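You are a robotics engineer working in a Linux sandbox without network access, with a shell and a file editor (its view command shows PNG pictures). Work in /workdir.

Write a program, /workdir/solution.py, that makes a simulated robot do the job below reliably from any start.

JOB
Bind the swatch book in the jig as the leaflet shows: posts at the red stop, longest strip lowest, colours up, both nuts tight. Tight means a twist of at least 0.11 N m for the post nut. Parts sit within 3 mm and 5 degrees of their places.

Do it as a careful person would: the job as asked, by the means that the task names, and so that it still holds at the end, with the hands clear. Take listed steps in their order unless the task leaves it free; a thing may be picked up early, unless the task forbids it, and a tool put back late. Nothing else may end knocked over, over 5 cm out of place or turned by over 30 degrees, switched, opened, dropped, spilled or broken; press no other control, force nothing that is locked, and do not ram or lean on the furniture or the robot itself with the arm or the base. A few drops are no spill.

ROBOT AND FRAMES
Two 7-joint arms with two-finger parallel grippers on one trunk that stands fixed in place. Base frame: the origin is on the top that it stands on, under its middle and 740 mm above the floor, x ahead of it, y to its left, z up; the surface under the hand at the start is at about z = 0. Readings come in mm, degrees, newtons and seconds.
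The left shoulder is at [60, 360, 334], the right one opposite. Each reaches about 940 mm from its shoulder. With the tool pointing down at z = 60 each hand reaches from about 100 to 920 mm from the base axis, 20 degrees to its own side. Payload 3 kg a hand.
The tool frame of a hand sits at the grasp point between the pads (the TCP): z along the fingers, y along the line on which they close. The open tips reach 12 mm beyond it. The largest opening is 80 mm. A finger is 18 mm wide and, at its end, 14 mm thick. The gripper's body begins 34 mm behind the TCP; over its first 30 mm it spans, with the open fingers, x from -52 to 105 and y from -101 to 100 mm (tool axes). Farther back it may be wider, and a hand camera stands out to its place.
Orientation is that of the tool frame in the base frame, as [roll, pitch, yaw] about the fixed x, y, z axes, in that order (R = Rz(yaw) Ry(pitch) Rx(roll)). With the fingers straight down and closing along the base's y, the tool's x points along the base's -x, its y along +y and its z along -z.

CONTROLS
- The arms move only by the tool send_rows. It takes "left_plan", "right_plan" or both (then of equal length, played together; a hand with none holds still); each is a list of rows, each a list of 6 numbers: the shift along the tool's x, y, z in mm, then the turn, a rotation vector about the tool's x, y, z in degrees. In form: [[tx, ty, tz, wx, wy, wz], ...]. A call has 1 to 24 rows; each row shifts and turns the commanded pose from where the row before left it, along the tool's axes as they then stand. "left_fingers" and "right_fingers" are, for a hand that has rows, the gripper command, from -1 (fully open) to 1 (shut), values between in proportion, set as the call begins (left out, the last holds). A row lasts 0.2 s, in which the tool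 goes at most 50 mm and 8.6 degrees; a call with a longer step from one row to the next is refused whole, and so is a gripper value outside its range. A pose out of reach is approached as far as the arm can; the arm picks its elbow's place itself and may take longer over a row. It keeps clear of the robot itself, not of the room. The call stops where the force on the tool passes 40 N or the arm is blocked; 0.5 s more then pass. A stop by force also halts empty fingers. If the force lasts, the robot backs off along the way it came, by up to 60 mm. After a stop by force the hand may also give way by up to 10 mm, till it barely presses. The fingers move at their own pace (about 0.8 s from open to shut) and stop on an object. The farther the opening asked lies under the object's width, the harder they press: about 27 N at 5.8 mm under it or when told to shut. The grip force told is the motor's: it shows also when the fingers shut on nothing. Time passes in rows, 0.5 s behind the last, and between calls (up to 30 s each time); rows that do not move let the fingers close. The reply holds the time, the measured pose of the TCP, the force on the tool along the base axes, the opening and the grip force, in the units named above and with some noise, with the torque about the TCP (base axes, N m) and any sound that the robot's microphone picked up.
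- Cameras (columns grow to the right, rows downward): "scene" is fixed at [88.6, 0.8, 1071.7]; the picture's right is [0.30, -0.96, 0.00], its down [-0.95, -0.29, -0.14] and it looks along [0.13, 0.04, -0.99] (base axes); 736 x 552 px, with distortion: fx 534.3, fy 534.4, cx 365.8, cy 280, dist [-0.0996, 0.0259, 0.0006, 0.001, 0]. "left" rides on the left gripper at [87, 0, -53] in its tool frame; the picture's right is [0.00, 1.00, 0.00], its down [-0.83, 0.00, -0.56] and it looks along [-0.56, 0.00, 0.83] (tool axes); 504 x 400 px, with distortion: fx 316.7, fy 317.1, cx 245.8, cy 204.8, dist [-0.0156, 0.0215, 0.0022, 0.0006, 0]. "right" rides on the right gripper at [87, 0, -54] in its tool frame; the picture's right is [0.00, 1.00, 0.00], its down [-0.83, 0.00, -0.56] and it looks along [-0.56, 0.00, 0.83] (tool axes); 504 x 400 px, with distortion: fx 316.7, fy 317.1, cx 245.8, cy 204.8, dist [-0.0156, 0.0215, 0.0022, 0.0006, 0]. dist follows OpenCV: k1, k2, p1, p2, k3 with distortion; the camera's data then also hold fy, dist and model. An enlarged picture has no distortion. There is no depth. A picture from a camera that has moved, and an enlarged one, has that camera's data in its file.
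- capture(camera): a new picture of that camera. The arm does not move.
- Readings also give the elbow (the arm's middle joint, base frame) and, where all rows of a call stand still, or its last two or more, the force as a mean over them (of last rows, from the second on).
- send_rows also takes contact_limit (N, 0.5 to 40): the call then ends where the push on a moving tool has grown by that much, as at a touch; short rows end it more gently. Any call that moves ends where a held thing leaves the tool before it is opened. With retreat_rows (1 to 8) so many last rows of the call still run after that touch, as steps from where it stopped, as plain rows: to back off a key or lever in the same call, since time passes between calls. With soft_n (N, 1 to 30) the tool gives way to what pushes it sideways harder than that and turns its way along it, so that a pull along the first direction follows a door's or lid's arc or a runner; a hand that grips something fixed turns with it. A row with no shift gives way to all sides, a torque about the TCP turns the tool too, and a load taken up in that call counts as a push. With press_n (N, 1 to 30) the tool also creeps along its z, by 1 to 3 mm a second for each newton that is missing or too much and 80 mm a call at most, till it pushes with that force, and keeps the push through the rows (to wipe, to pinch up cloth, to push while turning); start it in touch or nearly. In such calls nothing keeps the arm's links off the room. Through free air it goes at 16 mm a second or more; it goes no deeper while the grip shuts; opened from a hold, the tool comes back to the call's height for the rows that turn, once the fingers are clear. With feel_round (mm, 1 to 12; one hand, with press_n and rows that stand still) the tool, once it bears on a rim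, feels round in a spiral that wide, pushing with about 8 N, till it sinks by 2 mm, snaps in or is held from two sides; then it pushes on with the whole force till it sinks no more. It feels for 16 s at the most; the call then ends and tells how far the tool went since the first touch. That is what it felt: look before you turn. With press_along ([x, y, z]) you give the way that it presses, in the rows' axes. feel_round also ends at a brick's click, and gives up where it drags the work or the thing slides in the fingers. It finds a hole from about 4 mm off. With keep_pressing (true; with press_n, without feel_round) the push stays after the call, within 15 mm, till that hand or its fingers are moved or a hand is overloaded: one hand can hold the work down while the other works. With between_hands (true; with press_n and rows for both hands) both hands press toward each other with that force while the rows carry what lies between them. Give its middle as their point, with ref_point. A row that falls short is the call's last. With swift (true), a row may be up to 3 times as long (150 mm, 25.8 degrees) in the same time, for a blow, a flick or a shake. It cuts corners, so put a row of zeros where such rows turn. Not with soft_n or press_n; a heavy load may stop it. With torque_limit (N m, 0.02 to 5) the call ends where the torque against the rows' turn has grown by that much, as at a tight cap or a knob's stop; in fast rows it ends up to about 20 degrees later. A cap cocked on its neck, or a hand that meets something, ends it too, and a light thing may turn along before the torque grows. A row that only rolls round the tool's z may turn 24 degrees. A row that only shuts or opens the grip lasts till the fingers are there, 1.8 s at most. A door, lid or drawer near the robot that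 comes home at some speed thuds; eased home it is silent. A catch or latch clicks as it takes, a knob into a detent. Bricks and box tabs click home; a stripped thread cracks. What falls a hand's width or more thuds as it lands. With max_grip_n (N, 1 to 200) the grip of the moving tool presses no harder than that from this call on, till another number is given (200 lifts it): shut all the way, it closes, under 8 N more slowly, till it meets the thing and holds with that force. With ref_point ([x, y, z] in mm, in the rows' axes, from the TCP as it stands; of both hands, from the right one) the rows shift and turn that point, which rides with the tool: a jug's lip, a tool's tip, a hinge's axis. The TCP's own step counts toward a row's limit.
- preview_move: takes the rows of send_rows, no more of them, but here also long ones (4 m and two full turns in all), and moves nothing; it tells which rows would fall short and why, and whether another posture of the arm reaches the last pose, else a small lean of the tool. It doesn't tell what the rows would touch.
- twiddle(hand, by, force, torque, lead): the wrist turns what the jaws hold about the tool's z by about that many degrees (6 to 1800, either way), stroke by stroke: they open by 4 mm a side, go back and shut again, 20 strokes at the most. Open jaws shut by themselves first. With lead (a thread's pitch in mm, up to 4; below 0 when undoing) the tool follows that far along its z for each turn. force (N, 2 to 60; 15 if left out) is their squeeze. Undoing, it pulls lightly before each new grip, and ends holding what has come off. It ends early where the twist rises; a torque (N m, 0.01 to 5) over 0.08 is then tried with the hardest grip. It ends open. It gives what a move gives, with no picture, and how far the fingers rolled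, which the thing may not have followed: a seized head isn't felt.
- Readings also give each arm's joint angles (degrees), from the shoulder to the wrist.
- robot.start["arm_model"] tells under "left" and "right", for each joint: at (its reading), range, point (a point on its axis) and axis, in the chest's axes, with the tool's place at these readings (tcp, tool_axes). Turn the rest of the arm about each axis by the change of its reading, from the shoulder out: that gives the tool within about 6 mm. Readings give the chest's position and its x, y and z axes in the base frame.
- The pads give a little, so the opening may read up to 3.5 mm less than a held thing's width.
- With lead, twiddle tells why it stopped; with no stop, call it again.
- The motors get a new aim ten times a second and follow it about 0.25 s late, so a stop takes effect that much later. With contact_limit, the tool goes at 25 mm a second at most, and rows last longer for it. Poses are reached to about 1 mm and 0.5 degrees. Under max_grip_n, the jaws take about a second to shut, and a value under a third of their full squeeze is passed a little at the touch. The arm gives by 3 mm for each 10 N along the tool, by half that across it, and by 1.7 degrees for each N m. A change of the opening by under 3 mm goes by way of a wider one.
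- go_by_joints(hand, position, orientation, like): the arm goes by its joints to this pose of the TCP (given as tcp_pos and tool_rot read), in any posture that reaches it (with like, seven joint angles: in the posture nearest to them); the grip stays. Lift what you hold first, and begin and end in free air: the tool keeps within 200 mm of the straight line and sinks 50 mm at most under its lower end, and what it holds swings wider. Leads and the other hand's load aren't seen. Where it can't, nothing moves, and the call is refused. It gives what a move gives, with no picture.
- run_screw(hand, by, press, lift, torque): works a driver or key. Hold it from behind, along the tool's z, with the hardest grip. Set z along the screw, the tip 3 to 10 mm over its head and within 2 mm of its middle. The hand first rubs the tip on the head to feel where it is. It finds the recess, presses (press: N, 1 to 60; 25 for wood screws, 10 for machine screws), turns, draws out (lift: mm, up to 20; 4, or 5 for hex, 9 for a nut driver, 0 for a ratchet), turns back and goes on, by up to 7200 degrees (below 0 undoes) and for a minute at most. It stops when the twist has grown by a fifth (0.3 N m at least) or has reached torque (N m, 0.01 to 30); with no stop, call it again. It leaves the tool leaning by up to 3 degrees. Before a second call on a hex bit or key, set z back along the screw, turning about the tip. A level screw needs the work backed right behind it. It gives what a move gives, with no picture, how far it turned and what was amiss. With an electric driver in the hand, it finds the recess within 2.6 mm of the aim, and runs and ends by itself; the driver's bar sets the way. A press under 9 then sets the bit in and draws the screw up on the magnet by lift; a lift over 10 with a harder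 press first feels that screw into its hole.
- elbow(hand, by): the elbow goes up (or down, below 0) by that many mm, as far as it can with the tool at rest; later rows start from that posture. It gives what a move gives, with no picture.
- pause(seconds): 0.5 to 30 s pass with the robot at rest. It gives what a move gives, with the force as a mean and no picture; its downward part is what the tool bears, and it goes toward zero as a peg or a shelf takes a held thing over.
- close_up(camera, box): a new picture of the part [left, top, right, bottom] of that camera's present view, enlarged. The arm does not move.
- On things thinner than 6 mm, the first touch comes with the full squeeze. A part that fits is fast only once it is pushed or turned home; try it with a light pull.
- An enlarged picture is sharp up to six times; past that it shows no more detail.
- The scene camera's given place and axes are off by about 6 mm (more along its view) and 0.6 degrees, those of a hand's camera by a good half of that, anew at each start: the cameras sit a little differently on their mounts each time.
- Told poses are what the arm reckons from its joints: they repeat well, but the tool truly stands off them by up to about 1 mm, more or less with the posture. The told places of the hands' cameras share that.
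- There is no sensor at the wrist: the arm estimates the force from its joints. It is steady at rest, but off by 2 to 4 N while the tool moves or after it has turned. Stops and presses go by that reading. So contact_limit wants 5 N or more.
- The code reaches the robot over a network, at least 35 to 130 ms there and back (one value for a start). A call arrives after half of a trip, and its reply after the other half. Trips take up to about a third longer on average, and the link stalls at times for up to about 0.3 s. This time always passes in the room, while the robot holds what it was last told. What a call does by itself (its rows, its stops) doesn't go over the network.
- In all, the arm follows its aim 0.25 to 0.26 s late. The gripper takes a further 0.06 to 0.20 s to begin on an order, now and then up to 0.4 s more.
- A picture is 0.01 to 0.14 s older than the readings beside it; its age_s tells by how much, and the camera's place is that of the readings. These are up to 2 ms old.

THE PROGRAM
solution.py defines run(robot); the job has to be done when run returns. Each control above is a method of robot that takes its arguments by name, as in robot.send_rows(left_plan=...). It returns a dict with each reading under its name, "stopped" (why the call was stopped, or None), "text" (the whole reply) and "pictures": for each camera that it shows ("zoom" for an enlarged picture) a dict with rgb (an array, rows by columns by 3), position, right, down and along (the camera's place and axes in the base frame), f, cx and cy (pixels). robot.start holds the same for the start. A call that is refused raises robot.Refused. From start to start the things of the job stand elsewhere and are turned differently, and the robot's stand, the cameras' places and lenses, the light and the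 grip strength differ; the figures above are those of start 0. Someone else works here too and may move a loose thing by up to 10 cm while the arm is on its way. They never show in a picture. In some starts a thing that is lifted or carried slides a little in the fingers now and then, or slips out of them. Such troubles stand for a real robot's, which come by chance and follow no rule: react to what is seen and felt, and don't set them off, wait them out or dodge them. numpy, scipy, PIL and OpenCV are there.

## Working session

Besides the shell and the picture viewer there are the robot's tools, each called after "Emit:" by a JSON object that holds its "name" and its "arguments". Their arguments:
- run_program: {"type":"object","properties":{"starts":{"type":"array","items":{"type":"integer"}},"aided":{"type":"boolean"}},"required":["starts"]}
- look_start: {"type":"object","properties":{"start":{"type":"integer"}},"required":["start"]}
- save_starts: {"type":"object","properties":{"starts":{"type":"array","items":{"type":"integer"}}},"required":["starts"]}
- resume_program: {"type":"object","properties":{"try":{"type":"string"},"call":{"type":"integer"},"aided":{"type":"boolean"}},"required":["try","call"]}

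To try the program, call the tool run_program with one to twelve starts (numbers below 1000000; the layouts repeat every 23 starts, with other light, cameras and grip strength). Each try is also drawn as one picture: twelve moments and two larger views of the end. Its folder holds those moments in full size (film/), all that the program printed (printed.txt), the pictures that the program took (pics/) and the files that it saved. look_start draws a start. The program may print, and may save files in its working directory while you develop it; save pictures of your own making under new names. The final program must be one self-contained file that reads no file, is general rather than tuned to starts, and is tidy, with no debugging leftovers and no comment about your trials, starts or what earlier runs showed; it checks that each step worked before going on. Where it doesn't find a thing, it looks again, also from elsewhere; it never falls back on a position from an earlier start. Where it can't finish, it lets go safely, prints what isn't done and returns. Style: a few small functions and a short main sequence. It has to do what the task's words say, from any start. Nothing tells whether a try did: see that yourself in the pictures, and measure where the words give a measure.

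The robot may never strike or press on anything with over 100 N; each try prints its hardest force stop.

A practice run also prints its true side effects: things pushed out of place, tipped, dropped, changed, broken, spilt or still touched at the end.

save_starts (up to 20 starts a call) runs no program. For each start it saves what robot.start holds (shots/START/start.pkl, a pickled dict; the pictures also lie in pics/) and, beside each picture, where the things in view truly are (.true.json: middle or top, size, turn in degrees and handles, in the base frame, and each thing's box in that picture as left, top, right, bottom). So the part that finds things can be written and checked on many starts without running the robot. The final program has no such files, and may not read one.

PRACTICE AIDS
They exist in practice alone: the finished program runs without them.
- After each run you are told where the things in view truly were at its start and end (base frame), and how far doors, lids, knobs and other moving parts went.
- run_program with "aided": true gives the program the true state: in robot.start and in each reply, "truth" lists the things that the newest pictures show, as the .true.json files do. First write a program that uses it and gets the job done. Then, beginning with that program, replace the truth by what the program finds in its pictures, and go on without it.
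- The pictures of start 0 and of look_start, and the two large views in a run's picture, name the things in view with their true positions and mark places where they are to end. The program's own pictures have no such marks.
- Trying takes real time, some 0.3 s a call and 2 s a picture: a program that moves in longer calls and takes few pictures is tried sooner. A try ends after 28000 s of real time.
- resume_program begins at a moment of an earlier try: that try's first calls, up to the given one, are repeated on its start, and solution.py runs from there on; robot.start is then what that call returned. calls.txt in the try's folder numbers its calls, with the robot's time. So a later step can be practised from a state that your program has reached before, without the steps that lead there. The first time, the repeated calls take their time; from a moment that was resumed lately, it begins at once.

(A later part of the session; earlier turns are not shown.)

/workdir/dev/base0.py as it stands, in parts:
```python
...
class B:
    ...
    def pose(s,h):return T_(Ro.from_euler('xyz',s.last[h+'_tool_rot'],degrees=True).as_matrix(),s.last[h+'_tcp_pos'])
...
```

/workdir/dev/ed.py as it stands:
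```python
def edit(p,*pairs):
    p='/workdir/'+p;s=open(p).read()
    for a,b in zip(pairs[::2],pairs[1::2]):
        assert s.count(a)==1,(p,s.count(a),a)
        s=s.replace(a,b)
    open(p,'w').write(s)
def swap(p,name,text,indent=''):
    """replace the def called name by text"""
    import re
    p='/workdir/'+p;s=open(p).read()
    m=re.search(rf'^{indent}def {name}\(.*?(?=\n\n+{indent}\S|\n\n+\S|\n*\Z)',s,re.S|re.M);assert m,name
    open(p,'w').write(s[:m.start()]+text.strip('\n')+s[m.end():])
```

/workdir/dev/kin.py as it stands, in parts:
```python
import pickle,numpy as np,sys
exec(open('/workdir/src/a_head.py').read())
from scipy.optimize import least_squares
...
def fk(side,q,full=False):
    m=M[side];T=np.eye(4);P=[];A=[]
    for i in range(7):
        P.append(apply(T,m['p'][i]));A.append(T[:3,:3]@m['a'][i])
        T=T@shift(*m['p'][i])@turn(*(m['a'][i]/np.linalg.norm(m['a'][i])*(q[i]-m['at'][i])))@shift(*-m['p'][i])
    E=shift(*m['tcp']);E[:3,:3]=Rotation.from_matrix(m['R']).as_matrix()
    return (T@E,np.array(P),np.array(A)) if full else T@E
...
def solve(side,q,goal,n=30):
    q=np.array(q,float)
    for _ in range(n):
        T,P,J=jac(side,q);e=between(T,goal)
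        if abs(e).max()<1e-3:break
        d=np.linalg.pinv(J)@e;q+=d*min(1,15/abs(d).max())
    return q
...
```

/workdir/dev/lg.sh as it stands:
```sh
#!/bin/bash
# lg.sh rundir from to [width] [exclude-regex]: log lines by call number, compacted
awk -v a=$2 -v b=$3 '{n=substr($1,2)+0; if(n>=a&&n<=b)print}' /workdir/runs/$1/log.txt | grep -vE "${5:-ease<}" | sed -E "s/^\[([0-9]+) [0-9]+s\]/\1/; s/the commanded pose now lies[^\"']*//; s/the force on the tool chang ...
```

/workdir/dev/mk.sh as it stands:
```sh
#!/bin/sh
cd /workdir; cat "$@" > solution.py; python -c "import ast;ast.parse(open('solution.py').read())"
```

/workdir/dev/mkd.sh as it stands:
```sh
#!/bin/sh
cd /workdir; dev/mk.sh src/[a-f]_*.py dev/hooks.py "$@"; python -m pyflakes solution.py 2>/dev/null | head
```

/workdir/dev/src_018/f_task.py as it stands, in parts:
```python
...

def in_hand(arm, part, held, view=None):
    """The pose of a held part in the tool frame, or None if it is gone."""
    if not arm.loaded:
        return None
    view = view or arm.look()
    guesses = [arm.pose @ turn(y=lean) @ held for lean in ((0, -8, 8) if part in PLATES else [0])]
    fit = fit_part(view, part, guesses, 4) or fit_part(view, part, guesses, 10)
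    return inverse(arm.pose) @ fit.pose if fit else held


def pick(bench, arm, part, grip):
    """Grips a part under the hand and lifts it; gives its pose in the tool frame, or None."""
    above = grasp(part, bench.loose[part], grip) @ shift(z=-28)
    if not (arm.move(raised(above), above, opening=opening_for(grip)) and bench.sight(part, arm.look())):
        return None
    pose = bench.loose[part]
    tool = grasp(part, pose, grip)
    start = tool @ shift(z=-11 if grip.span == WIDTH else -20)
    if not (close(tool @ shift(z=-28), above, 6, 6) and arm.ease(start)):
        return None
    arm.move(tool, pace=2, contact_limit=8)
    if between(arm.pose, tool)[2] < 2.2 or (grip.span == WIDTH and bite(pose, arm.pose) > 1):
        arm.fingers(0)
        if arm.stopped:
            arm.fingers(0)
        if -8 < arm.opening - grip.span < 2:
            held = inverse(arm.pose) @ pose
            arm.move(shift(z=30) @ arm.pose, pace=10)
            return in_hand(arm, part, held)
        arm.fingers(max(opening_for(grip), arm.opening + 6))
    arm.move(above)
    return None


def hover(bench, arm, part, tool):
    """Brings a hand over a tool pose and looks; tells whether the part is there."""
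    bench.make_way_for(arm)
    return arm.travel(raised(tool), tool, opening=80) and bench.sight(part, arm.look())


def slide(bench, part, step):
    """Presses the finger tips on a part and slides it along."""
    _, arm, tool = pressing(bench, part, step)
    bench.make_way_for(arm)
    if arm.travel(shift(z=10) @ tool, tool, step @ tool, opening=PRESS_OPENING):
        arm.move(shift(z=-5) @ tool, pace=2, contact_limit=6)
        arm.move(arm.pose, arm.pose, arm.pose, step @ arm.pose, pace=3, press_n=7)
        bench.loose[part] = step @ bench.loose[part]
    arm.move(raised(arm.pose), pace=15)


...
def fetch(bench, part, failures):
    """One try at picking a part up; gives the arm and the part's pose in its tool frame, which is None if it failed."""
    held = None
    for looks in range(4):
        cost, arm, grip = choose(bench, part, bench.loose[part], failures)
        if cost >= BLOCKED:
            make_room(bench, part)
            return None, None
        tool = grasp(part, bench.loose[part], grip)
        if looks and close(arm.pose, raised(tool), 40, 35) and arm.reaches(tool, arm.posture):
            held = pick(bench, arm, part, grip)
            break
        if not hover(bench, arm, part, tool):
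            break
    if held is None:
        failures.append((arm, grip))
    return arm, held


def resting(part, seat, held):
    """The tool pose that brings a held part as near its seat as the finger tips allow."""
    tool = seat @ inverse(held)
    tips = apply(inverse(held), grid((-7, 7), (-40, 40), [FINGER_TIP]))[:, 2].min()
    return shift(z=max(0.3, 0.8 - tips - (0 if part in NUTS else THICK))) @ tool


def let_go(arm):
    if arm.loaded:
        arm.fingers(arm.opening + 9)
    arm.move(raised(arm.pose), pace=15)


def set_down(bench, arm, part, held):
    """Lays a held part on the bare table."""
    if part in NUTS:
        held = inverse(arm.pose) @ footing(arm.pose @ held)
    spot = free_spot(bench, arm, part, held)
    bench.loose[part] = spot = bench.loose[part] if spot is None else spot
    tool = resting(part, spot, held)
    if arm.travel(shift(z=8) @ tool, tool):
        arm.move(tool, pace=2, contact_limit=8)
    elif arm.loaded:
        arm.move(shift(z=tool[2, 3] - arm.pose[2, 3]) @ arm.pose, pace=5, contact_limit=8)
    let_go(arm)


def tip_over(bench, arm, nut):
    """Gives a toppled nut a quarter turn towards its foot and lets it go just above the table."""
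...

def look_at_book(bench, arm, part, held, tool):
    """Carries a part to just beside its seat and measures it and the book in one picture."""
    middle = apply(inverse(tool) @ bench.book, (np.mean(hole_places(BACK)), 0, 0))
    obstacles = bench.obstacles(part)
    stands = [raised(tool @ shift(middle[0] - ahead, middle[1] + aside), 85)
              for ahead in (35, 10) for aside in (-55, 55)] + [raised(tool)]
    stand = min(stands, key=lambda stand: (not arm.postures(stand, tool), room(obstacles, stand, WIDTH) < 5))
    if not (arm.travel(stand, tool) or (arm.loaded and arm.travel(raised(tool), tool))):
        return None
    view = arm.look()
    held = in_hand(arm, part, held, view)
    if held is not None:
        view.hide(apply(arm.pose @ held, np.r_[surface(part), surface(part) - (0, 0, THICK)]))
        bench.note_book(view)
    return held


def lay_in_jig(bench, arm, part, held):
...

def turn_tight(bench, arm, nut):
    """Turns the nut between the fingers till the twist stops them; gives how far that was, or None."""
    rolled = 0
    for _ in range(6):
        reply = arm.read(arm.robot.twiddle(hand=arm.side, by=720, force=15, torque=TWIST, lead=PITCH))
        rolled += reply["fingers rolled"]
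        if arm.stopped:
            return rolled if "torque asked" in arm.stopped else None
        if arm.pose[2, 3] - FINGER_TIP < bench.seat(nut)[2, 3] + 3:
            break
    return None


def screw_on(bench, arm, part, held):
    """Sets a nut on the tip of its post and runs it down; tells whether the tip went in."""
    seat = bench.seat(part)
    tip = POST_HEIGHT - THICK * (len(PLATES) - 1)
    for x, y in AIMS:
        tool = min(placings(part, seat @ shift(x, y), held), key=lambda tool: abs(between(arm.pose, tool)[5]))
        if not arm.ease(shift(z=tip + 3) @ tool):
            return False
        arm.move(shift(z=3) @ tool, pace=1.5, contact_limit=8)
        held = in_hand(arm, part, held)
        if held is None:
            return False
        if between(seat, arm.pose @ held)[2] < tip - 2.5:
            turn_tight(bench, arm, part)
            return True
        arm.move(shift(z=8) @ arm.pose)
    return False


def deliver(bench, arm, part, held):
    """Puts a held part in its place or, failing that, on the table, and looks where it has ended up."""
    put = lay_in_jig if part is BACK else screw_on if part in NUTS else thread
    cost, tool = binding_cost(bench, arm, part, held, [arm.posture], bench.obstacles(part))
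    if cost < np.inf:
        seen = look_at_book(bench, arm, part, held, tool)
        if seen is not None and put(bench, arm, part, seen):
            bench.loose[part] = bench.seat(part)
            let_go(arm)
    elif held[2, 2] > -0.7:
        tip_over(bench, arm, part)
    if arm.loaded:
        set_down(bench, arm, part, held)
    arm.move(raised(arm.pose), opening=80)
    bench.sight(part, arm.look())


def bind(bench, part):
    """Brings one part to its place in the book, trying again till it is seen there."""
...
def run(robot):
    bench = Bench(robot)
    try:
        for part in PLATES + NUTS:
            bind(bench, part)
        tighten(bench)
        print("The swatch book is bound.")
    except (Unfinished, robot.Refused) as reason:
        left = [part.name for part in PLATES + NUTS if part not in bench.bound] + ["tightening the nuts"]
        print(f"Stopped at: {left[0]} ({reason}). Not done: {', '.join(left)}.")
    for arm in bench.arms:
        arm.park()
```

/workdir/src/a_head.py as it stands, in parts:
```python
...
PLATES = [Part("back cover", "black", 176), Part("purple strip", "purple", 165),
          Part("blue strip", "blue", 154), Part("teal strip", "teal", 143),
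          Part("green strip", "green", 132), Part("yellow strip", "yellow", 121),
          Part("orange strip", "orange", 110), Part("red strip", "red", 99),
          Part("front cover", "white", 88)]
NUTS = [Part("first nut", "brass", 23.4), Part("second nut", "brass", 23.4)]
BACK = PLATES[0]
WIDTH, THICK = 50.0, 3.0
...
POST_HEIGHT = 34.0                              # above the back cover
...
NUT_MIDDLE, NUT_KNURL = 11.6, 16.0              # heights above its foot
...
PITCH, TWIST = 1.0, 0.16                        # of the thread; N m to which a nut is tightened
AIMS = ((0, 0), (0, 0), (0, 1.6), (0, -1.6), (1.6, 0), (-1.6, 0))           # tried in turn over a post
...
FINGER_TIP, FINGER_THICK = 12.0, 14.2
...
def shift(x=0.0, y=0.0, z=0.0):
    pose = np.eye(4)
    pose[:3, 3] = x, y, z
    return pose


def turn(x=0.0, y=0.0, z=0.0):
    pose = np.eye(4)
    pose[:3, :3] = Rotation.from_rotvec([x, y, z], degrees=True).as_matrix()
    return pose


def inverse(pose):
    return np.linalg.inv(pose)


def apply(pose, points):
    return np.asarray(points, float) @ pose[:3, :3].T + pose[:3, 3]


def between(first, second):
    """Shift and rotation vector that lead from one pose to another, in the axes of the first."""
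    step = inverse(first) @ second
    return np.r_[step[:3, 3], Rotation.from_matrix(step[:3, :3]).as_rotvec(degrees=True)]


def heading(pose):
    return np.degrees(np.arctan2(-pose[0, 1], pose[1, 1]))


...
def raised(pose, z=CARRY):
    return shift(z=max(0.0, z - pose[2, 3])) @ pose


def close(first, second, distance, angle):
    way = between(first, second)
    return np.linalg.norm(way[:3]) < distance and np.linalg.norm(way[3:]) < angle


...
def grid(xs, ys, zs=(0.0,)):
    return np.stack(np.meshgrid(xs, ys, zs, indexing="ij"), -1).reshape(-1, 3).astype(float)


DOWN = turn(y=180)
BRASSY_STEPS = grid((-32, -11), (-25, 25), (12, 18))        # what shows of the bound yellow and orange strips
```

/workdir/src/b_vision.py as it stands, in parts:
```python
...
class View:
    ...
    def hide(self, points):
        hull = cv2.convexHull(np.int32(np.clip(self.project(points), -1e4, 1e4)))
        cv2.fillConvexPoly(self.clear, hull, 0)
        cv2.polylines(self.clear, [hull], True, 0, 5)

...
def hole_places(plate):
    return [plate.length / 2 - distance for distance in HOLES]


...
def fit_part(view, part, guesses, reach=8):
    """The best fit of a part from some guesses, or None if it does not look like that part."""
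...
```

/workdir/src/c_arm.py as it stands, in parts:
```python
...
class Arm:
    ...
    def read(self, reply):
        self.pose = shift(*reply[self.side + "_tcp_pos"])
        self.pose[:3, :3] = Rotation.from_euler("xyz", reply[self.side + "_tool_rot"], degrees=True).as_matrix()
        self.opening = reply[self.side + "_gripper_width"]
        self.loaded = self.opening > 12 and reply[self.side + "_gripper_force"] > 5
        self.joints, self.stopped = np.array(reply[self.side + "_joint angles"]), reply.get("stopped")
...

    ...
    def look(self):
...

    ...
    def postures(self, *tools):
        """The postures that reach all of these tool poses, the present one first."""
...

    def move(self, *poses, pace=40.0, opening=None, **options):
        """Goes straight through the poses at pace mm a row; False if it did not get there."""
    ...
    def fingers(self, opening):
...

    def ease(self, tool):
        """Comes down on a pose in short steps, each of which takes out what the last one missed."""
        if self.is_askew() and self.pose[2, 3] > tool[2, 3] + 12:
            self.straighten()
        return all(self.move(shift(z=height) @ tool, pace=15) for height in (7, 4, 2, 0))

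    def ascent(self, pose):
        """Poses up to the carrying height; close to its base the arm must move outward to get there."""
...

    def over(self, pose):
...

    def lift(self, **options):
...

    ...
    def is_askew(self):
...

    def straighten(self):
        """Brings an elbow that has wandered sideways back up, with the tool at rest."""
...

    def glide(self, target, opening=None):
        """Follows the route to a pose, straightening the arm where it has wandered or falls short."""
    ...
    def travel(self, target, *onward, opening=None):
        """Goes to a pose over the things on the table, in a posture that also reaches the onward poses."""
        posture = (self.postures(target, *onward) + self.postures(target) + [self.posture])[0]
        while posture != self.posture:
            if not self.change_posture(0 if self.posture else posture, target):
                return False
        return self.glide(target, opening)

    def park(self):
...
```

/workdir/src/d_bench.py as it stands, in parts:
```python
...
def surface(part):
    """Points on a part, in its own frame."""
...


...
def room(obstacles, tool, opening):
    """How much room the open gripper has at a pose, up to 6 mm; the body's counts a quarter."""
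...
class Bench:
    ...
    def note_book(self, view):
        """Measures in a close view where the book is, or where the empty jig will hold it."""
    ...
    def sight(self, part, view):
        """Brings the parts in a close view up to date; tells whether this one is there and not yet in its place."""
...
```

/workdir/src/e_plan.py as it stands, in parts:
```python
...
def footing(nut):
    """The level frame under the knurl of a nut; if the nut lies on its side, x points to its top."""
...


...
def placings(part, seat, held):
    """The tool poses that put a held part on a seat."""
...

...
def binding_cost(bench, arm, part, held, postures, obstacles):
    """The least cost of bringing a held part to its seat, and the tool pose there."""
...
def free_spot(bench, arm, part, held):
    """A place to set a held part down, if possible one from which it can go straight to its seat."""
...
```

```bash
cd /workdir && python - <<'E'
exec(open('dev/ed.py').read())
F='src/f_task.py'
swap(F,'in_hand','''
def in_hand(arm, part, held, view=None):
    """The pose of a held part in the tool frame; None if it is gone or no longer sits much as it did."""
    if not arm.loaded:
        return None
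    view = view or arm.look()
    guesses = [arm.pose @ turn(y=lean) @ held for lean in ((0, -8, 8) if part in PLATES else [0])]
    fit = fit_part(view, part, guesses, 4) or fit_part(view, part, guesses, 10)
    return inverse(arm.pose) @ fit.pose if fit else None
''')
edit(F,'arm.move(raised(above), above, opening','arm.move(*arm.ascent(above)[::-1], above, opening',
'''            return in_hand(arm, part, held)
        arm.fingers(max''','''            seen = in_hand(arm, part, held)
            return held if seen is None and arm.loaded else seen
        arm.fingers(max''',
'arm.travel(raised(tool), tool, opening=80)','arm.travel(arm.over(tool), tool, opening=80)',
'''        bench.loose[part] = step @ bench.loose[part]
    arm.move(raised(arm.pose), pace=15)''','''        bench.loose[part] = step @ bench.loose[part]
    arm.lift()''',
'close(arm.pose, raised(tool), 40, 35)','close(arm.pose, arm.over(tool), 40, 35)',
'''        arm.fingers(arm.opening + 9)
    arm.move(raised(arm.pose), pace=15)
''','''        arm.fingers(arm.opening + 9)
    arm.lift()


def unload(arm):
    """Lowers whatever the hand still holds till it touches, and lets go of it."""
    if arm.loaded:
        arm.move(shift(z=FINGER_TIP - arm.pose[2, 3]) @ arm.pose, pace=5, contact_limit=8)
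        let_go(arm)
''')
swap(F,'set_down','''
def set_down(bench, arm, part, held, origin):
    """Lays a held part on the bare table, or else where it came from."""
    if part in NUTS:
        held, origin = inverse(arm.pose) @ footing(arm.pose @ held), footing(origin)
    for spot in (free_spot(bench, arm, part, held), origin):
        tool = None if spot is None else resting(part, spot, held)
        if tool is not None and arm.loaded and arm.travel(shift(z=8) @ tool, tool):
            arm.move(tool, pace=2, contact_limit=8)
            let_go(arm)
            bench.loose[part] = spot
    unload(arm)
''')
swap(F,'look_at_book','''
def look_at_book(bench, arm, part, held, tool):
    """Holds a nut over its post, or a plate beside its seat, and measures it and the book in one picture."""
    middle = apply(inverse(tool) @ bench.book, (np.mean(hole_places(BACK)), 0, 0))
    obstacles = bench.obstacles(part)
    stands = [raised(tool @ shift(middle[0] - ahead, middle[1] + aside), 85)
              for ahead in (35, 10) for aside in (-55, 55) if part in PLATES] + [raised(tool, 85)]
    stand = min(stands, key=lambda stand: (not arm.postures(stand, tool), room(obstacles, stand, WIDTH) < 5))
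    if not (arm.travel(stand, tool) or (arm.loaded and arm.travel(arm.over(tool), tool))):
        return None
    view = arm.look()
    held = in_hand(arm, part, held, view)
    if held is not None:
        view.hide(apply(arm.pose @ held, np.r_[surface(part), surface(part) - (0, 0, THICK)]))
        bench.note_book(view)
    return held
''')
swap(F,'turn_tight','''
def turn_tight(bench, arm, nut):
    """Turns the nut between the fingers till the twist stops them; gives how far that was, or None."""
    rolled, centred = 0, shift(z=bench.seat(nut)[2, 3] + 19 - arm.pose[2, 3]) @ arm.pose
    for _ in range(8):
        reply = arm.read(arm.robot.twiddle(hand=arm.side, by=720, force=15, torque=TWIST, lead=PITCH))
        rolled += reply["fingers rolled"]
        if arm.stopped:
            return rolled if "torque asked" in arm.stopped else None
        if not arm.move(centred):
            break
    return None
''')
swap(F,'screw_on','''
def screw_on(bench, arm, part, held):
    """Sets a nut on the tip of its post and runs it down; tells whether the tip went in."""
    seat = bench.seat(part)
    tip = POST_HEIGHT - THICK * (len(PLATES) - 1)
    for aside, ahead in AIMS[1:]:
        tool = min(placings(part, seat, held), key=lambda tool: abs(between(arm.pose, tool)[5])) @ shift(ahead, aside)
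        if not arm.ease(shift(z=tip + 2) @ tool):
            return False
        arm.move(shift(z=tip - 5.5) @ tool, pace=0.7, contact_limit=5.5)
        held = in_hand(arm, part, held)
        if held is None:
            return False
        if between(seat, arm.pose @ held)[2] < tip - 2.5:
            turn_tight(bench, arm, part)
            return True
        arm.move(shift(z=8) @ arm.pose)
    return False
''')
swap(F,'deliver','''
def deliver(bench, arm, part, held):
    """Puts a held part in its place or, failing that, on the table, and looks where it has ended up."""
    put = lay_in_jig if part is BACK else screw_on if part in NUTS else thread
    origin = bench.loose.pop(part)
    cost, tool = binding_cost(bench, arm, part, held, [arm.posture], bench.obstacles(part))
    if cost < np.inf:
        seen = look_at_book(bench, arm, part, held, tool)
        if seen is not None and put(bench, arm, part, seen):
            let_go(arm)
    elif held[2, 2] > -0.7:
        tip_over(bench, arm, part)
    if arm.loaded:
        set_down(bench, arm, part, held, origin)
    arm.lift(opening=80)
    bench.loose.setdefault(part, bench.seat(part))
    bench.sight(part, arm.look())
''')
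edit(F,'''    for arm in bench.arms:
        arm.park()''','''    for arm in bench.arms:
        unload(arm)
        arm.park()''')
edit('src/a_head.py','grid((-32, -11)','grid((-33, -11)')
E
dev/mkd.sh; python dev/t5.py 018_start8 018_start6 018_start3
```

```text
== 018_start8 [268.6 400.6   0.   90.3   0. ] leaf [[515, -620], [510, -540], [512, -460], [510, -380], [512, -300], [510, -220], [600, -140], [602, 50], [597, 130], [507, 210], [507, 290], [507, 370], [507, 450], [507, 530], [507, 610]]
   back c [ 408  555    9 -139    1] 1.2 l (np.float64(42.0), 90, 0, -10) {0, -1} tilt 1
   purple [ 303   16   13 -176    7] 14.4 l (np.float64(50.5), 180, 0, 7) {0} tilt 7
   blue s [ 271  767   14 -180    2] 21.9 l (np.float64(29.0), 180, 0, 3) {0} tilt 2
   teal s [ 266  628   14 -179    2] 9.7 l (np.float64(79.5), 180, 0, 7) {0, 1, -1} tilt 2
   green  [ 267  701   13 -180    2] 15.9 l (np.float64(58.0), 180, 0, 7) {0} tilt 2
   yellow [ 269  175   13 -180    3] 19.7 l (np.float64(52.5), 180, 0, 7) {1} tilt 3
   orange [ 269   99   11 -180    1] 12.8 l (np.float64(55.0), 180, 0, 7) {0, 1} tilt 1
   red st [ 151  492    8 -179    2] 1035.2 l (np.float64(49.5), 180, 0, 7) set() tilt 2
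   front  [ 269  252   13 -179    3] 19.2 l (np.float64(52.0), 180, 0, 7) {1} tilt 3
   first  [368 298   0   0   0] 6.4 l (11.7, 30, 0, -5) {0, 1} tilt 0
   second [434 151   0   0   0] 11.7 l (11.7, 0, 0, -5) {0} tilt 0
== 018_start6 [271.5 301.5   0.   90.1   0. ] leaf [[510, -700], [512, -620], [512, -540], [512, -460], [510, -380], [510, -300], [602, -60], [505, 60], [500, 140], [500, 220], [497, 300], [497, 380], [495, 460], [557, 540]]
   back c [421 259  14  95  18] 57.1 l (np.float64(42.0), -90, 0, -10) {0} tilt 18
   purple [335 -99  10 169   5] 14.2 l (np.float64(82.5), 180, 0, 7) {0} tilt 5
   blue s [255 679  12 180   1] 8.9 l (np.float64(45.0), 180, 0, 7) {0, -1} tilt 1
   teal s [222 533  12 180   7] 21.6 l (np.float64(87.5), 0, 0, 3) {1, -1} tilt 7
   green  [ 271  600   10 -180    1] 10.0 l (np.float64(58.0), 180, 0, 7) {0, 1, -1} tilt 1
   yellow [ 271   76   12 -180    3] 11.2 l (np.float64(52.5), 0, 0, 7) {0, -1} tilt 3
   orange [ 271    3   13 -180    3] 13.1 l (np.float64(55.0), 180, 0, 7) {0} tilt 3
   red st [ 274  459   12 -176    3] 14.4 l (np.float64(49.5), 0, 0, 7) {1, -1} tilt 3
   front  [ 243  155   12 -178   12] 19.2 l (np.float64(28.0), 0, 0, 3) {-1} tilt 12
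   first  [380 128   0   0   0] 11.8 l (11.7, 0, 0, -5) {0} tilt 0
   second [452 122   0   0   0] 11.9 l (11.7, 0, 0, -5) {0} tilt 0
== 018_start3 [268.3 399.3   0.   90.1   0. ] leaf [[512, -520], [512, -440], [512, -360], [512, -280], [512, -200], [605, -110], [605, 50], [507, 130], [500, 210], [495, 290], [495, 370], [490, 450], [487, 530]]
   back c [426 595  10 -92   1] 6.8 l (np.float64(42.0), 90, 0, -10) {0} tilt 1
   purple [ 336  -12    9 -161   15] 63.1 r (np.float64(74.5), 180, 0, 7) {0} tilt 3
   blue s [ 226  805   13 -171   23] 63.4 l (np.float64(69.0), 180, 0, 7) {0} tilt 3
   teal s [ 268  624   13 -180    1] 10.1 l (np.float64(79.5), 180, 0, 7) {0, 1, -1} tilt 1
   green  [266 714  11 179   1] 18.4 l (np.float64(26.0), 180, 0, 7) {0} tilt 1
   yellow [ 272  177   12 -179    1] 17.8 l (np.float64(52.5), 180, 0, 7) {1} tilt 1
   orange [ 265  108   13 -180    2] 12.9 l (np.float64(55.0), 180, 0, 7) {0, 1} tilt 2
   red st [268 549  13 180   1] 16.2 l (np.float64(49.5), 180, 0, 7) {1, -1} tilt 1
   front  [ 381  285    6 -167    0] 13.5 l (np.float64(44.0), 180, 0, 7) {0, 1} tilt 0
   first  [372 146   0   0   0] 5.7 l (11.7, 0, 0, -5) {0, 1} tilt 0
   second [445 205   0   0   0] 11.7 l (11.7, 0, 0, -5) {0} tilt 0
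```

```bash
cd /workdir && python - <<'E'
exec(open('dev/ed.py').read())
edit('src/c_arm.py','''        if self.is_askew() and self.pose[2, 3] > tool[2, 3] + 12:
            self.straighten()
''','','''        return self.glide(target, opening)
''','''        arrived = self.glide(target, opening)
        if arrived and self.posture and self.is_askew() and target[2, 3] > 80:
            self.straighten()
        return arrived
''')
edit('src/f_task.py','''    rolled, centred = 0, shift(z=bench.seat(nut)[2, 3] + 19 - arm.pose[2, 3]) @ arm.pose
''','''    rolled, middle = 0, shift(*arm.pose[:2, 3], bench.seat(nut)[2, 3] + NUT_KNURL + 3)
''','arm.move(centred)','arm.move(middle @ turn(z=heading(arm.pose)) @ DOWN)')
import sys;sys.path.insert(0,'dev')
from kin import *
for q0 in ([46,23,-70,155,-124,-26,15],[-61,27,90,168,112,-31,-165]):
  q0=np.array(q0,float);T=fk('left',q0);p=np.sign(q0[4])
  like=np.array([-np.degrees(np.arctan2(T[1,3]-360,T[0,3]-60))-30*p,14,35*p,q0[3],149*p,-28,q0[6]])
  q1=solve('left',like,T,100);print(q1,[between(T,fk('left',q0+(q1-q0)*s)) for s in (.5,)])
E
grep -h "FIT in_hand" runs/018*/log.txt | awk '{for(i=1;i<=NF;i++) if($i=="q" && $(i+1)<0.66) print}' | cut -c1-160
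```

```text
[  26.8   15.1  -46.2  150.3 -148.6  -20.5   42. ] [array([-3.8, -7.1,  3.3,  1.5, -0.6, -0.1])]
[ -31.     7.2   52.1  159.3  155.9  -18.1 -215.2] [array([ 18.5, -21.6,   8.8,   5.2,   3.4,   0.7])]
[283 494s]   FIT in_hand yellow strip view 283 [324.28 510.34  76.38  89.03   3.52] q 0.49 moved [-2.53 -0.49 -0.95 -2.59  2.55 -1.15]
[323 512s]   FIT in_hand first nut view 323 [383.98 124.48  30.91   0.     0.01] q 0.65 moved [-0.32 -0.32  0.26  0.   -0.    0.  ]
[334 568s]   FIT in_hand front cover view 334 [326.98 382.34  74.71  89.88   0.69] q 0.62 moved [ 2.08  0.08 -6.18  0.4   0.73  0.08]
```

```bash
cd /workdir && dev/mkd.sh
```

```text
(no output)
```

Emit:
{"name": "run_program", "arguments": {"starts": [1,5,10,11,3,8], "aided": true}}

```text
start 1: the program ran to its end; ended at 933 s after 388 calls; force stops 0; side effects: none; picture: runs/020_start1/film.png
truly, at the start (base frame, mm): back cover middle [428.0, 146.0, 25.0], turned -100.0 degrees; colour strip middle [308.0, -374.0, 13.0], turned 6.0 degrees; colour strip middle [281.0, 376.0, 14.0], turned -7.0 degrees; colour strip middle [235.0, 231.0, 12.0], turned 2.0 degrees; colour strip middle [270.0, 300.0, 14.0], turned 0.0 degrees; colour strip middle [270.0, -225.0, 14.0], turned 0.0 degrees; colour strip middle [270.0, -300.0, 14.0], turned 0.0 degrees; colour strip middle [259.0, 152.0, 14.0], turned 2.0 degrees; front cover middle [146.0, -68.0, 2.0], turned 29.0 degrees; post nut middle [441.0, -178.0, 12.0], turned 110.0 degrees; post nut middle [426.0, -296.0, 12.0], turned 31.0 degrees; leaflet middle [606.0, -17.0, 133.0], turned -91.0 degrees; green ink can middle [635.0, -330.0, 46.0], turned -87.0 degrees; orange ink can middle [645.0, -465.0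, 46.0], turned -80.0 degrees
truly, at the end (base frame, mm): back cover middle [270.0, 0.0, 35.0], turned -90.0 degrees; colour strip middle [270.0, 5.0, 22.0], turned -89.0 degrees; colour strip middle [270.0, 11.0, 24.0], turned -90.0 degrees; colour strip middle [270.0, 17.0, 27.0], turned -90.0 degrees; colour strip middle [270.0, 22.0, 30.0], turned -89.0 degrees; colour strip middle [270.0, 28.0, 33.0], turned -90.0 degrees; colour strip middle [270.0, 33.0, 36.0], turned -89.0 degrees; colour strip middle [270.0, 39.0, 39.0], turned -89.0 degrees; front cover middle [270.0, 44.0, 42.0], turned -90.0 degrees; post nut middle [270.0, 20.0, 55.0], turned 114.0 degrees; post nut middle [270.0, 72.0, 55.0], turned 136.0 degrees; plastic ball middle [197.0, -667.0, 16.0], turned -90.0 degrees; steel ball middle [197.0, -625.0, 16.0], turned -90.0 degrees; glass ball middle [197.0, -583.0, 16.0], turned -90.0 degrees; thumb nut middle [400.0, -658.0, 13.0], turned -180.0 degrees; thumb nut middle [400.0, -590.0, 13.0], turned -180.0 degrees
The swatch book is bound.

start 5: the program ran to its end; ended at 925 s after 368 calls; force stops 3, the hardest at 40 N; side effects: none; picture: runs/020_start5/film.png
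truly, at the start (base frame, mm): back cover middle [414.0, 214.0, 19.0], turned -60.0 degrees; colour strip middle [390.0, -400.0, 2.0], turned 7.0 degrees; colour strip middle [386.0, 372.0, 2.0], turned 0.0 degrees; colour strip middle [270.0, 225.0, 14.0], turned 0.0 degrees; colour strip middle [270.0, 300.0, 14.0], turned 0.0 degrees; colour strip middle [267.0, -221.0, 14.0], turned 1.0 degrees; colour strip middle [270.0, -300.0, 14.0], turned 0.0 degrees; colour strip middle [270.0, 150.0, 14.0], turned 0.0 degrees; front cover middle [154.0, -83.0, 2.0], turned 5.0 degrees; post nut middle [411.0, -188.0, 12.0], turned 4.0 degrees; post nut middle [467.0, -313.0, 12.0], turned 127.0 degrees; green ink can middle [635.0, -330.0, 46.0], turned -87.0 degrees; leaflet middle [606.0, -15.0, 133.0], turned -88.0 degrees; orange ink can middle [645.0, -465.0, 46.0], turned -80.0 degrees; keeper bar middle [335.0, -510.0, 15.0], turned 0.0 degrees
truly, at the end (base frame, mm): back cover middle [270.0, -1.0, 35.0], turned -90.0 degrees; colour strip middle [270.0, 5.0, 22.0], turned -89.0 degrees; colour strip middle [271.0, 11.0, 24.0], turned -89.0 degrees; colour strip middle [271.0, 15.0, 27.0], turned -89.0 degrees; colour strip middle [271.0, 21.0, 30.0], turned -89.0 degrees; colour strip middle [270.0, 26.0, 33.0], turned -90.0 degrees; colour strip middle [270.0, 32.0, 36.0], turned -90.0 degrees; colour strip middle [270.0, 38.0, 39.0], turned -90.0 degrees; front cover middle [270.0, 43.0, 42.0], turned -89.0 degrees; post nut middle [270.0, 19.0, 55.0], turned -20.0 degrees; post nut middle [270.0, 71.0, 55.0], turned -160.0 degrees; plastic ball middle [197.0, -667.0, 16.0], turned -90.0 degrees; steel ball middle [197.0, -625.0, 16.0], turned -90.0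 degrees; glass ball middle [197.0, -583.0, 16.0], turned -90.0 degrees; thumb nut middle [400.0, -658.0, 13.0], turned 180.0 degrees; thumb nut middle [400.0, -590.0, 13.0], turned 180.0 degrees
The swatch book is bound.

start 10: the program ran to its end; ended at 973 s after 402 calls; force stops 0; side effects: none; picture: runs/020_start10/film.png
truly, at the start (base frame, mm): back cover middle [377.0, 216.0, 26.0], turned 110.0 degrees; colour strip middle [280.0, -309.0, 12.0], turned 13.0 degrees; colour strip middle [215.0, 515.0, 9.0], turned 2.0 degrees; colour strip middle [270.0, 325.0, 14.0], turned 0.0 degrees; colour strip middle [268.0, 406.0, 14.0], turned 2.0 degrees; colour strip middle [270.0, -125.0, 14.0], turned 0.0 degrees; colour strip middle [270.0, -200.0, 14.0], turned 0.0 degrees; colour strip middle [270.0, 250.0, 14.0], turned 0.0 degrees; front cover middle [276.0, -51.0, 14.0], turned -3.0 degrees; post nut middle [475.0, -154.0, 12.0], turned -64.0 degrees; post nut middle [417.0, -246.0, 12.0], turned -36.0 degrees; green ink can middle [635.0, -230.0, 46.0], turned -87.0 degrees; leaflet middle [583.0, 198.0, 133.0], turned -96.0 degrees
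truly, at the end (base frame, mm): back cover middle [270.0, 100.0, 35.0], turned -90.0 degrees; colour strip middle [270.0, 107.0, 21.0], turned -89.0 degrees; colour strip middle [270.0, 111.0, 24.0], turned -90.0 degrees; colour strip middle [271.0, 118.0, 27.0], turned -89.0 degrees; colour strip middle [270.0, 122.0, 30.0], turned -89.0 degrees; colour strip middle [270.0, 129.0, 33.0], turned -90.0 degrees; colour strip middle [270.0, 134.0, 36.0], turned -90.0 degrees; colour strip middle [270.0, 139.0, 39.0], turned -90.0 degrees; front cover middle [270.0, 145.0, 42.0], turned -90.0 degrees; post nut middle [270.0, 172.0, 55.0], turned 5.0 degrees; post nut middle [270.0, 120.0, 55.0], turned -31.0 degrees; glass ball middle [197.0, -483.0, 16.0], turned -90.0 degrees; thumb nut middle [400.0, -558.0, 13.0], turned 180.0 degrees; brush wheel middle [403.0, -811.0, 22.0], turned -90.0 degrees; thumb nut middle [400.0, -490.0, 13.0], turned 180.0 degrees; rubber wheel middle [403.0, -891.0, 22.0], turned -90.0 degrees
The swatch book is bound.

start 11: the program ran to its end; ended at 376 s after 194 calls; force stops 0; side effects: none; picture: runs/020_start11/film.png
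truly, at the start (base frame, mm): back cover middle [420.0, 159.0, 19.0], turned 128.0 degrees; colour strip middle [238.0, -410.0, 10.0], turned -9.0 degrees; colour strip middle [278.0, 370.0, 14.0], turned 2.0 degrees; colour strip middle [270.0, 225.0, 14.0], turned 0.0 degrees; colour strip middle [270.0, 300.0, 14.0], turned 0.0 degrees; colour strip middle [268.0, -219.0, 14.0], turned 2.0 degrees; colour strip middle [263.0, -297.0, 14.0], turned 0.0 degrees; colour strip middle [270.0, 150.0, 14.0], turned 0.0 degrees; front cover middle [270.0, -150.0, 14.0], turned 0.0 degrees; post nut middle [380.0, -213.0, 12.0], turned 144.0 degrees; post nut middle [420.0, -320.0, 12.0], turned 179.0 degrees; green ink can middle [635.0, -330.0, 46.0], turned -87.0 degrees; leaflet middle [606.0, 38.0, 133.0], turned -91.0 degrees; orange ink can middle [645.0, -465.0, 46.0], turned -80.0 degrees
truly, at the end (base frame, mm): back cover middle [270.0, 0.0, 35.0], turned -90.0 degrees; colour strip middle [158.0, -422.0, 2.0], turned -22.0 degrees; colour strip middle [278.0, 370.0, 14.0], turned 2.0 degrees; colour strip middle [270.0, 225.0, 14.0], turned 0.0 degrees; colour strip middle [270.0, 300.0, 14.0], turned 0.0 degrees; colour strip middle [268.0, -219.0, 14.0], turned 2.0 degrees; colour strip middle [263.0, -297.0, 14.0], turned 0.0 degrees; colour strip middle [270.0, 150.0, 14.0], turned 0.0 degrees; front cover middle [270.0, -150.0, 14.0], turned 0.0 degrees; post nut middle [380.0, -213.0, 12.0], turned 144.0 degrees; post nut middle [420.0, -320.0, 12.0], turned 179.0 degrees; plastic ball middle [197.0, -667.0, 16.0], turned -90.0 degrees; steel ball middle [197.0, -625.0, 16.0], turned -90.0 degrees; glass ball middle [197.0, -583.0, 16.0], turned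 -90.0 degrees; thumb nut middle [400.0, -658.0, 13.0], turned -180.0 degrees; thumb nut middle [400.0, -590.0, 13.0], turned -180.0 degrees
Stopped at: purple strip (I could not bring it to its place). Not done: purple strip, blue strip, teal strip, green strip, yellow strip, orange strip, red strip, front cover, first nut, second nut, tightening the nuts.

start 3: the program ran to its end; ended at 1229 s after 525 calls; force stops 0; side effects: none; picture: runs/020_start3/film.png
truly, at the start (base frame, mm): back cover middle [429.0, 599.0, 19.0], turned 88.0 degrees; colour strip middle [333.0, -13.0, 8.0], turned 19.0 degrees; colour strip middle [228.0, 805.0, 11.0], turned 8.0 degrees; colour strip middle [270.0, 625.0, 14.0], turned 0.0 degrees; colour strip middle [268.0, 711.0, 14.0], turned -1.0 degrees; colour strip middle [270.0, 175.0, 14.0], turned 0.0 degrees; colour strip middle [266.0, 109.0, 14.0], turned 0.0 degrees; colour strip middle [270.0, 550.0, 14.0], turned 0.0 degrees; front cover middle [383.0, 284.0, 2.0], turned 13.0 degrees; post nut middle [442.0, 203.0, 12.0], turned -119.0 degrees; post nut middle [369.0, 143.0, 12.0], turned -21.0 degrees; green ink can middle [635.0, 70.0, 46.0], turned -87.0 degrees; orange ink can middle [645.0, -65.0, 46.0], turned -80.0 degrees; thumb nut middle [400.0, -190.0, 13.0], turned 180.0 degrees; keeper bar middle [335.0, -110.0, 15.0], turned 0.0 degrees; leaflet middle [590.0, 363.0, 133.0], turned -88.0 degrees
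truly, at the end (base frame, mm): back cover middle [270.0, 400.0, 35.0], turned -90.0 degrees; colour strip middle [269.0, 405.0, 22.0], turned -90.0 degrees; colour strip middle [270.0, 411.0, 24.0], turned -90.0 degrees; colour strip middle [270.0, 416.0, 27.0], turned -89.0 degrees; colour strip middle [270.0, 421.0, 30.0], turned -89.0 degrees; colour strip middle [270.0, 427.0, 33.0], turned -89.0 degrees; colour strip middle [269.0, 433.0, 36.0], turned -89.0 degrees; colour strip middle [269.0, 438.0, 39.0], turned -89.0 degrees; front cover middle [269.0, 443.0, 42.0], turned -89.0 degrees; post nut middle [270.0, 420.0, 55.0], turned 34.0 degrees; post nut middle [270.0, 472.0, 55.0], turned 169.0 degrees; rubber wheel middle [403.0, -591.0, 22.0], turned -90.0 degrees; brush wheel middle [403.0, -511.0, 22.0], turned -90.0 degrees
The swatch book is bound.

start 8: the program ran to its end; ended at 1341 s after 620 calls; force stops 2, the hardest at 40 N; side effects: none; picture: runs/020_start8/film.png
truly, at the start (base frame, mm): back cover middle [412.0, 556.0, 19.0], turned 40.0 degrees; colour strip middle [304.0, 17.0, 13.0], turned 3.0 degrees; colour strip middle [274.0, 766.0, 14.0], turned 0.0 degrees; colour strip middle [270.0, 625.0, 14.0], turned 0.0 degrees; colour strip middle [270.0, 700.0, 14.0], turned 0.0 degrees; colour strip middle [270.0, 175.0, 14.0], turned 0.0 degrees; colour strip middle [270.0, 100.0, 14.0], turned 0.0 degrees; colour strip middle [152.0, 491.0, 2.0], turned 0.0 degrees; front cover middle [270.0, 250.0, 14.0], turned 0.0 degrees; post nut middle [369.0, 296.0, 12.0], turned -6.0 degrees; post nut middle [433.0, 149.0, 12.0], turned 125.0 degrees; green ink can middle [635.0, 70.0, 46.0], turned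 -87.0 degrees; orange ink can middle [645.0, -65.0, 46.0], turned -80.0 degrees; keeper bar middle [335.0, -110.0, 15.0], turned 0.0 degrees; thumb nut middle [400.0, -190.0, 13.0], turned 180.0 degrees; thumb nut middle [400.0, -258.0, 13.0], turned 180.0 degrees
truly, at the end (base frame, mm): back cover middle [270.0, 400.0, 35.0], turned -90.0 degrees; colour strip middle [270.0, 405.0, 21.0], turned -90.0 degrees; colour strip middle [270.0, 411.0, 24.0], turned -90.0 degrees; colour strip middle [271.0, 416.0, 27.0], turned -90.0 degrees; colour strip middle [270.0, 422.0, 30.0], turned -90.0 degrees; colour strip middle [270.0, 427.0, 33.0], turned -91.0 degrees; colour strip middle [270.0, 432.0, 36.0], turned -90.0 degrees; colour strip middle [270.0, 438.0, 39.0], turned -90.0 degrees; front cover middle [270.0, 443.0, 42.0], turned -90.0 degrees; post nut middle [270.0, 472.0, 55.0], turned 57.0 degrees; post nut middle [270.0, 420.0, 55.0], turned -82.0 degrees; rubber wheel middle [403.0, -591.0, 22.0], turned -90.0 degrees; brush wheel middle [403.0, -511.0, 22.0], turned -90.0 degrees
The swatch book is bound.
```

```bash
cd /workdir; python dev/sm.py 020_start1 020_start5 020_start10 020_start11 020_start3 020_start8; dev/lg.sh 020_start11 36 110 200 "ease<|swing<|find_part" | head -90
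```

```text
020_start1 | bac@0:r0 pur@37:r1 blu@73:l1 tea@104:l1 gre@135:l-1,setdown154,l0 yel@185:l0 ora@220:r-1 red@259:r0 fro@284:r-1 fir@318:r0,T2162 sec@348:r0,T2162,T9,T2 | end 388 57.32
020_start5 | bac@0:l0 pur@37:STOP50,r0 blu@71:STOP82,l0 tea@99:l-1 gre@127:l-1 yel@152:short162,STOP164,short165,short166,short171,l0 ora@203:r-1 red@239:r0 fro@264:STOP276,r-1 fir@298:r0,T2178 sec@328:r0,T2172,T8,T2 | end 368 53.52
020_start10 | bac@0:r0 pur@37:r1 blu@73:l1!,l1!,l1 tea@121:l1 gre@148:l1 yel@174:l0 ora@209:l0 red@246:l-1 fro@278:r0 fir@309:r0,T2162 sec@339:r0,ref357,ref358,ref359,ref360,short361,short364,short367,T2172,T9,T2 | end 402 54.05
020_start11 | bac@0:l0,l0! pur@42:r1!,search59,short109,ref111,short112,ref114,short115,make_room115,short116,ref118,short119,ref121,short122.. | end 194 53.01
020_start3 | bac@0:l0 pur@46:l0!,l0,setdown77,l0,STOP92,LOST92,l0!,STOP106,l0 blu@139:l0,setdown158,l0 tea@194:l1 gre@232:l0 yel@267:slide278,make_room278,l-1 ora@321:l1 red@360:l-1 fro@386:l0,STOP410,LOST410,make_room415,l-1 fir@440:l-1,T2126 sec@471:l0,T2162,T2,T2 | end 525 93.32
020_start8 | bac@0:l0 pur@44:l0,STOP61,LOST61,l0 blu@94:slide105,make_room105,l0,STOP118,LOST118,l0 tea@151:l-1 gre@176:l0 yel@210:l1 ora@255:l-1,setdown278,STOP290,l0,STOP300,LOST300,l0!,l0!,l0!,l0!,l1 red@378:slide385,make_room385,STOP393,slide394,make_room394,slide403,make_room403,slide413,make_room413,l-1 fro@461:l-1,STOP490,LOST493,search497,l1 fir@538:l1,T2162 sec@568:l0,T2172,T2,T2 | end 620 121.8
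36 lift<let_go l [269.9 46.2 88.4] [-179.5 -0.2 -0.2] w 65.9 q [4 7 48 159 -20 17 -110] 
37 lift<deliver l [269.9 46.1 89.2] [-179.5 -0.2 -0.2] w 79.9 q [4 7 48 159 -19 17 -110] 
38 FIT sight back cover view 38 [269.17 0.67 19.16 89.4 1.67] q 0.76 moved [0.34 0.49 0.46 1.32 -1.02 -0.66]
38 >> choose back cover -> (-3.0 left0 (42.0 90 0 -10 58 -5))
39 glide<travel l [269.7 45.8 90.2] [-179.0 1.3 -0.5] w 79.9 q [2 7 50 159 -16 19 -114] 
40 FIT sight back cover view 40 [269.32 0.67 19.22 89.24 1.59] q 0.75 moved [0.01 -0.15 0.07 -0.11 -0.01 -0.16]
40 >> choose back cover -> (-3.0 left0 (42.0 90 0 -10 58 -5))
41 pick<fetch l [272.0 47.0 70.1] [-178.9 1.3 -1.0] w 69.9 q [8 12 42 157 -28 17 -105] 
42 FIT sight back cover view 42 [269.31 1.11 19.13 89.38 1.13] q 0.65 moved [0.44 0.01 -0.1 -0.27 0.41 0.15]
42 >> pick left0 back cover -> None
42 >> bind back cover -> None
42 ===== purple strip
42 >> choose purple strip -> (67.4 right0 (66.5 0 0 7 50.0 0.2))
43 glide<travel l [380.5 410.2 204.7] [-179.3 0.7 131.6] w 69.9 q [-37 -32 33 166 26 44 -76] 
44 glide<travel l [238.1 671.4 299.4] [-179.7 0.0 -120.0] w 69.9 q [-88 -35 26 154 18 59 -15] 
45 glide<change_posture r [286.6 -628.7 135.3] [-179.9 0.2 117.0] w 79.9 q [-22 -10 -31 165 -13 25 22] 
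49 glide<travel r [247.8 -413.9 90.4] [-177.1 -0.2 -9.3] w 79.9 q [-82 8 69 162 165 -16 10] 
50 FIT sight purple strip view 50 [237.65 -409.68 11.71 170.71 20.34] q 0.94 moved [0.36 -0.2 0.37 -4.35 0. -0.11]
50 >> choose purple strip -> (65.6 right1 (66.5 0 0 7 50.0 0.2))
51 pick<fetch r [221.5 -408.7 40.6] [-176.8 -0.6 -9.3] w 55.9 q [-26 10 23 168 141 -1 44] 
52 FIT sight purple strip view 52 [242.6 -404.74 13.04 -9.37 16.46] q 0.16 moved [-4.08 -5.7 -0.96 -4.22 -6.34 179.69]
52 >> pick right1 purple strip -> None
52 >> choose purple strip -> (74.7 right1 (138.5 0 0 7 50.0 7.0))
53 glide<travel r [232.0 -452.1 90.6] [-178.1 -0.5 -22.3] w 79.9 q [-102 10 82 164 152 -16 29] 
54 FIT sight purple strip view 54 [157.41 -421.75 2.7 157.56 0.16] q 0.52 moved [3.94 2.11 -3.31 1.8 -0.42 -0.26]
55 glide<change_posture r [222.4 -550.8 125.7] [-179.9 0.1 118.7] w 79.9 q [-128 23 91 157 134 -32 -113] 
58 glide<travel r [241.1 -672.4 300.1] [-179.9 -0.4 120.0] w 79.9 q [-54 -31 -6 154 -4 58 3] 
59 glide<travel l [359.9 640.4 440.2] [179.6 -27.0 -179.7] w 79.9 q [-76 -17 36 116 -8 98 -42] 
61 glide<travel l [360.5 330.0 441.1] [-179.9 -27.3 -179.9] w 79.9 q [-59 -45 46 126 19 114 -26] 
63 glide<travel l [240.8 671.8 299.3] [-179.7 -0.1 -120.2] w 79.9 q [-93 -36 32 154 21 60 -18] 
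64 glide<travel r [347.9 -47.9 423.9] [-179.5 -24.3 173.9] w 79.9 q [-13 -20 45 118 27 98 32] 
65 glide<travel r [360.6 20.7 437.3] [-179.9 -26.9 179.9] w 79.9 q [-11 -3 54 104 20 98 41] 
67 glide<travel r [359.8 -289.7 441.3] [-179.9 -26.9 179.9] w 79.9 q [-18 -30 22 127 11 108 0] 
68 >> choose purple strip -> (82.1 right0 (154.5 0 0 7 50.0 8.6))
69 glide<change_posture r [285.4 -629.3 135.0] [-179.8 -0.2 117.1] w 79.9 q [-54 -9 4 165 1 24 12] 
72 glide<travel r [232.2 -452.3 91.2] [-179.1 0.3 -22.3] w 79.9 q [-86 6 62 162 164 -16 14] 
73 FIT sight purple strip view 73 [157.75 -421.79 3.19 157.59 0.42] q 0.36 moved [0.79 1.16 -5.52 0.32 -0.32 -0.03]
74 glide<change_posture r [221.7 -550.8 125.9] [180.0 0.2 118.8] w 79.9 q [-128 23 92 157 133 -33 -113] 
77 glide<travel r [239.5 -671.7 299.9] [-179.9 -0.2 119.9] w 79.9 q [-54 -32 -6 154 -4 57 3] 
78 glide<travel l [361.4 640.4 439.6] [180.0 -27.1 -179.7] w 79.9 q [-84 -18 43 116 -6 97 -45] 
80 glide<travel l [357.8 329.9 439.2] [179.6 -27.0 179.9] w 79.9 q [-63 -49 47 127 20 115 -30] 
82 glide<travel l [239.7 671.2 298.9] [-179.8 0.0 -119.9] w 79.9 q [-98 -39 37 154 25 62 -21] 
83 glide<travel r [348.1 -48.8 424.8] [-179.8 -24.3 174.1] w 79.9 q [-12 -20 44 118 27 98 32] 
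84 glide<travel r [360.3 20.5 438.9] [-179.9 -26.9 -180.0] w 79.9 q [-10 -3 53 104 20 98 41] 
86 glide<travel r [359.7 -290.5 440.0] [-179.9 -26.9 179.9] w 79.9 q [-20 -30 23 127 11 108 -1] 
87 >> choose purple strip -> (90.1 right0 (154.5 0 0 7 50.0 8.6))
88 glide<change_posture r [286.4 -628.5 134.7] [-179.9 -0.3 117.0] w 79.9 q [-52 -9 3 165 1 24 12] 
91 glide<travel r [232.7 -449.1 91.0] [-176.4 -1.0 -22.1] w 79.9 q [-102 8 76 162 165 -16 10] 
92 FIT sight purple strip view 92 [139.9 -413.79 12.6 -24.58 12.89] q 0.33 moved [-0.27 4.45 -5.33 -10.12 13.15 176.79]
93 glide<change_posture r [223.1 -551.0 125.9] [-179.8 0.2 118.9] w 79.9 q [-127 23 92 157 133 -33 -112] 
96 glide<travel r [239.8 -670.7 300.2] [-179.9 0.3 119.8] w 79.9 q [-54 -32 -5 155 -4 57 3] 
97 glide<travel l [361.1 639.6 440.4] [-179.9 -27.3 179.9] w 79.9 q [-91 -21 48 116 -4 97 -47] 
99 glide<travel l [360.0 330.4 439.0] [-179.8 -26.9 179.8] w 79.9 q [-68 -52 49 126 22 116 -34] 
101 glide<travel l [239.8 671.9 301.7] [-179.9 0.1 -119.8] w 79.9 q [-105 -42 42 153 30 64 -25] 
102 glide<travel r [358.6 19.7 442.0] [179.8 -26.9 -179.8] w 79.9 q [-11 -4 53 104 21 99 41] 
103 glide<travel r [358.6 19.4 442.1] [179.7 -26.8 -179.8] w 79.9 q [-11 -4 53 104 21 99 41] 
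105 glide<travel r [360.5 -289.7 440.5] [179.9 -27.1 -179.9] w 79.9 q [-18 -30 22 127 11 108 0] 
106 >> choose purple strip -> (inf None None)
107 glide<travel r [240.5 -672.7 300.7] [-179.9 0.0 120.2] w 79.9 q [-53 -32 -7 154 -4 57 3] 
108 glide<travel l [291.0 127.5 210.2] [180.0 -0.3 130.1] w 79.9 q [-16 -60 67 162 59 68 -48] 
109 glide<travel l [174.6 -202.4 129.3] [-179.7 -0.2 31.6] w 79.9 q [32 32 48 120 -35 43 -46] ['SHORT: row 18 (row 18: the arm would meet the other arm; short by 25.0 mm and 6.0 degrees)'] 
110 lift<glide l [174.7 -202.2 129.4] [-179.8 -0.2 31.7] w 79.9 q [32 32 48 120 -35 43 -46] 
```

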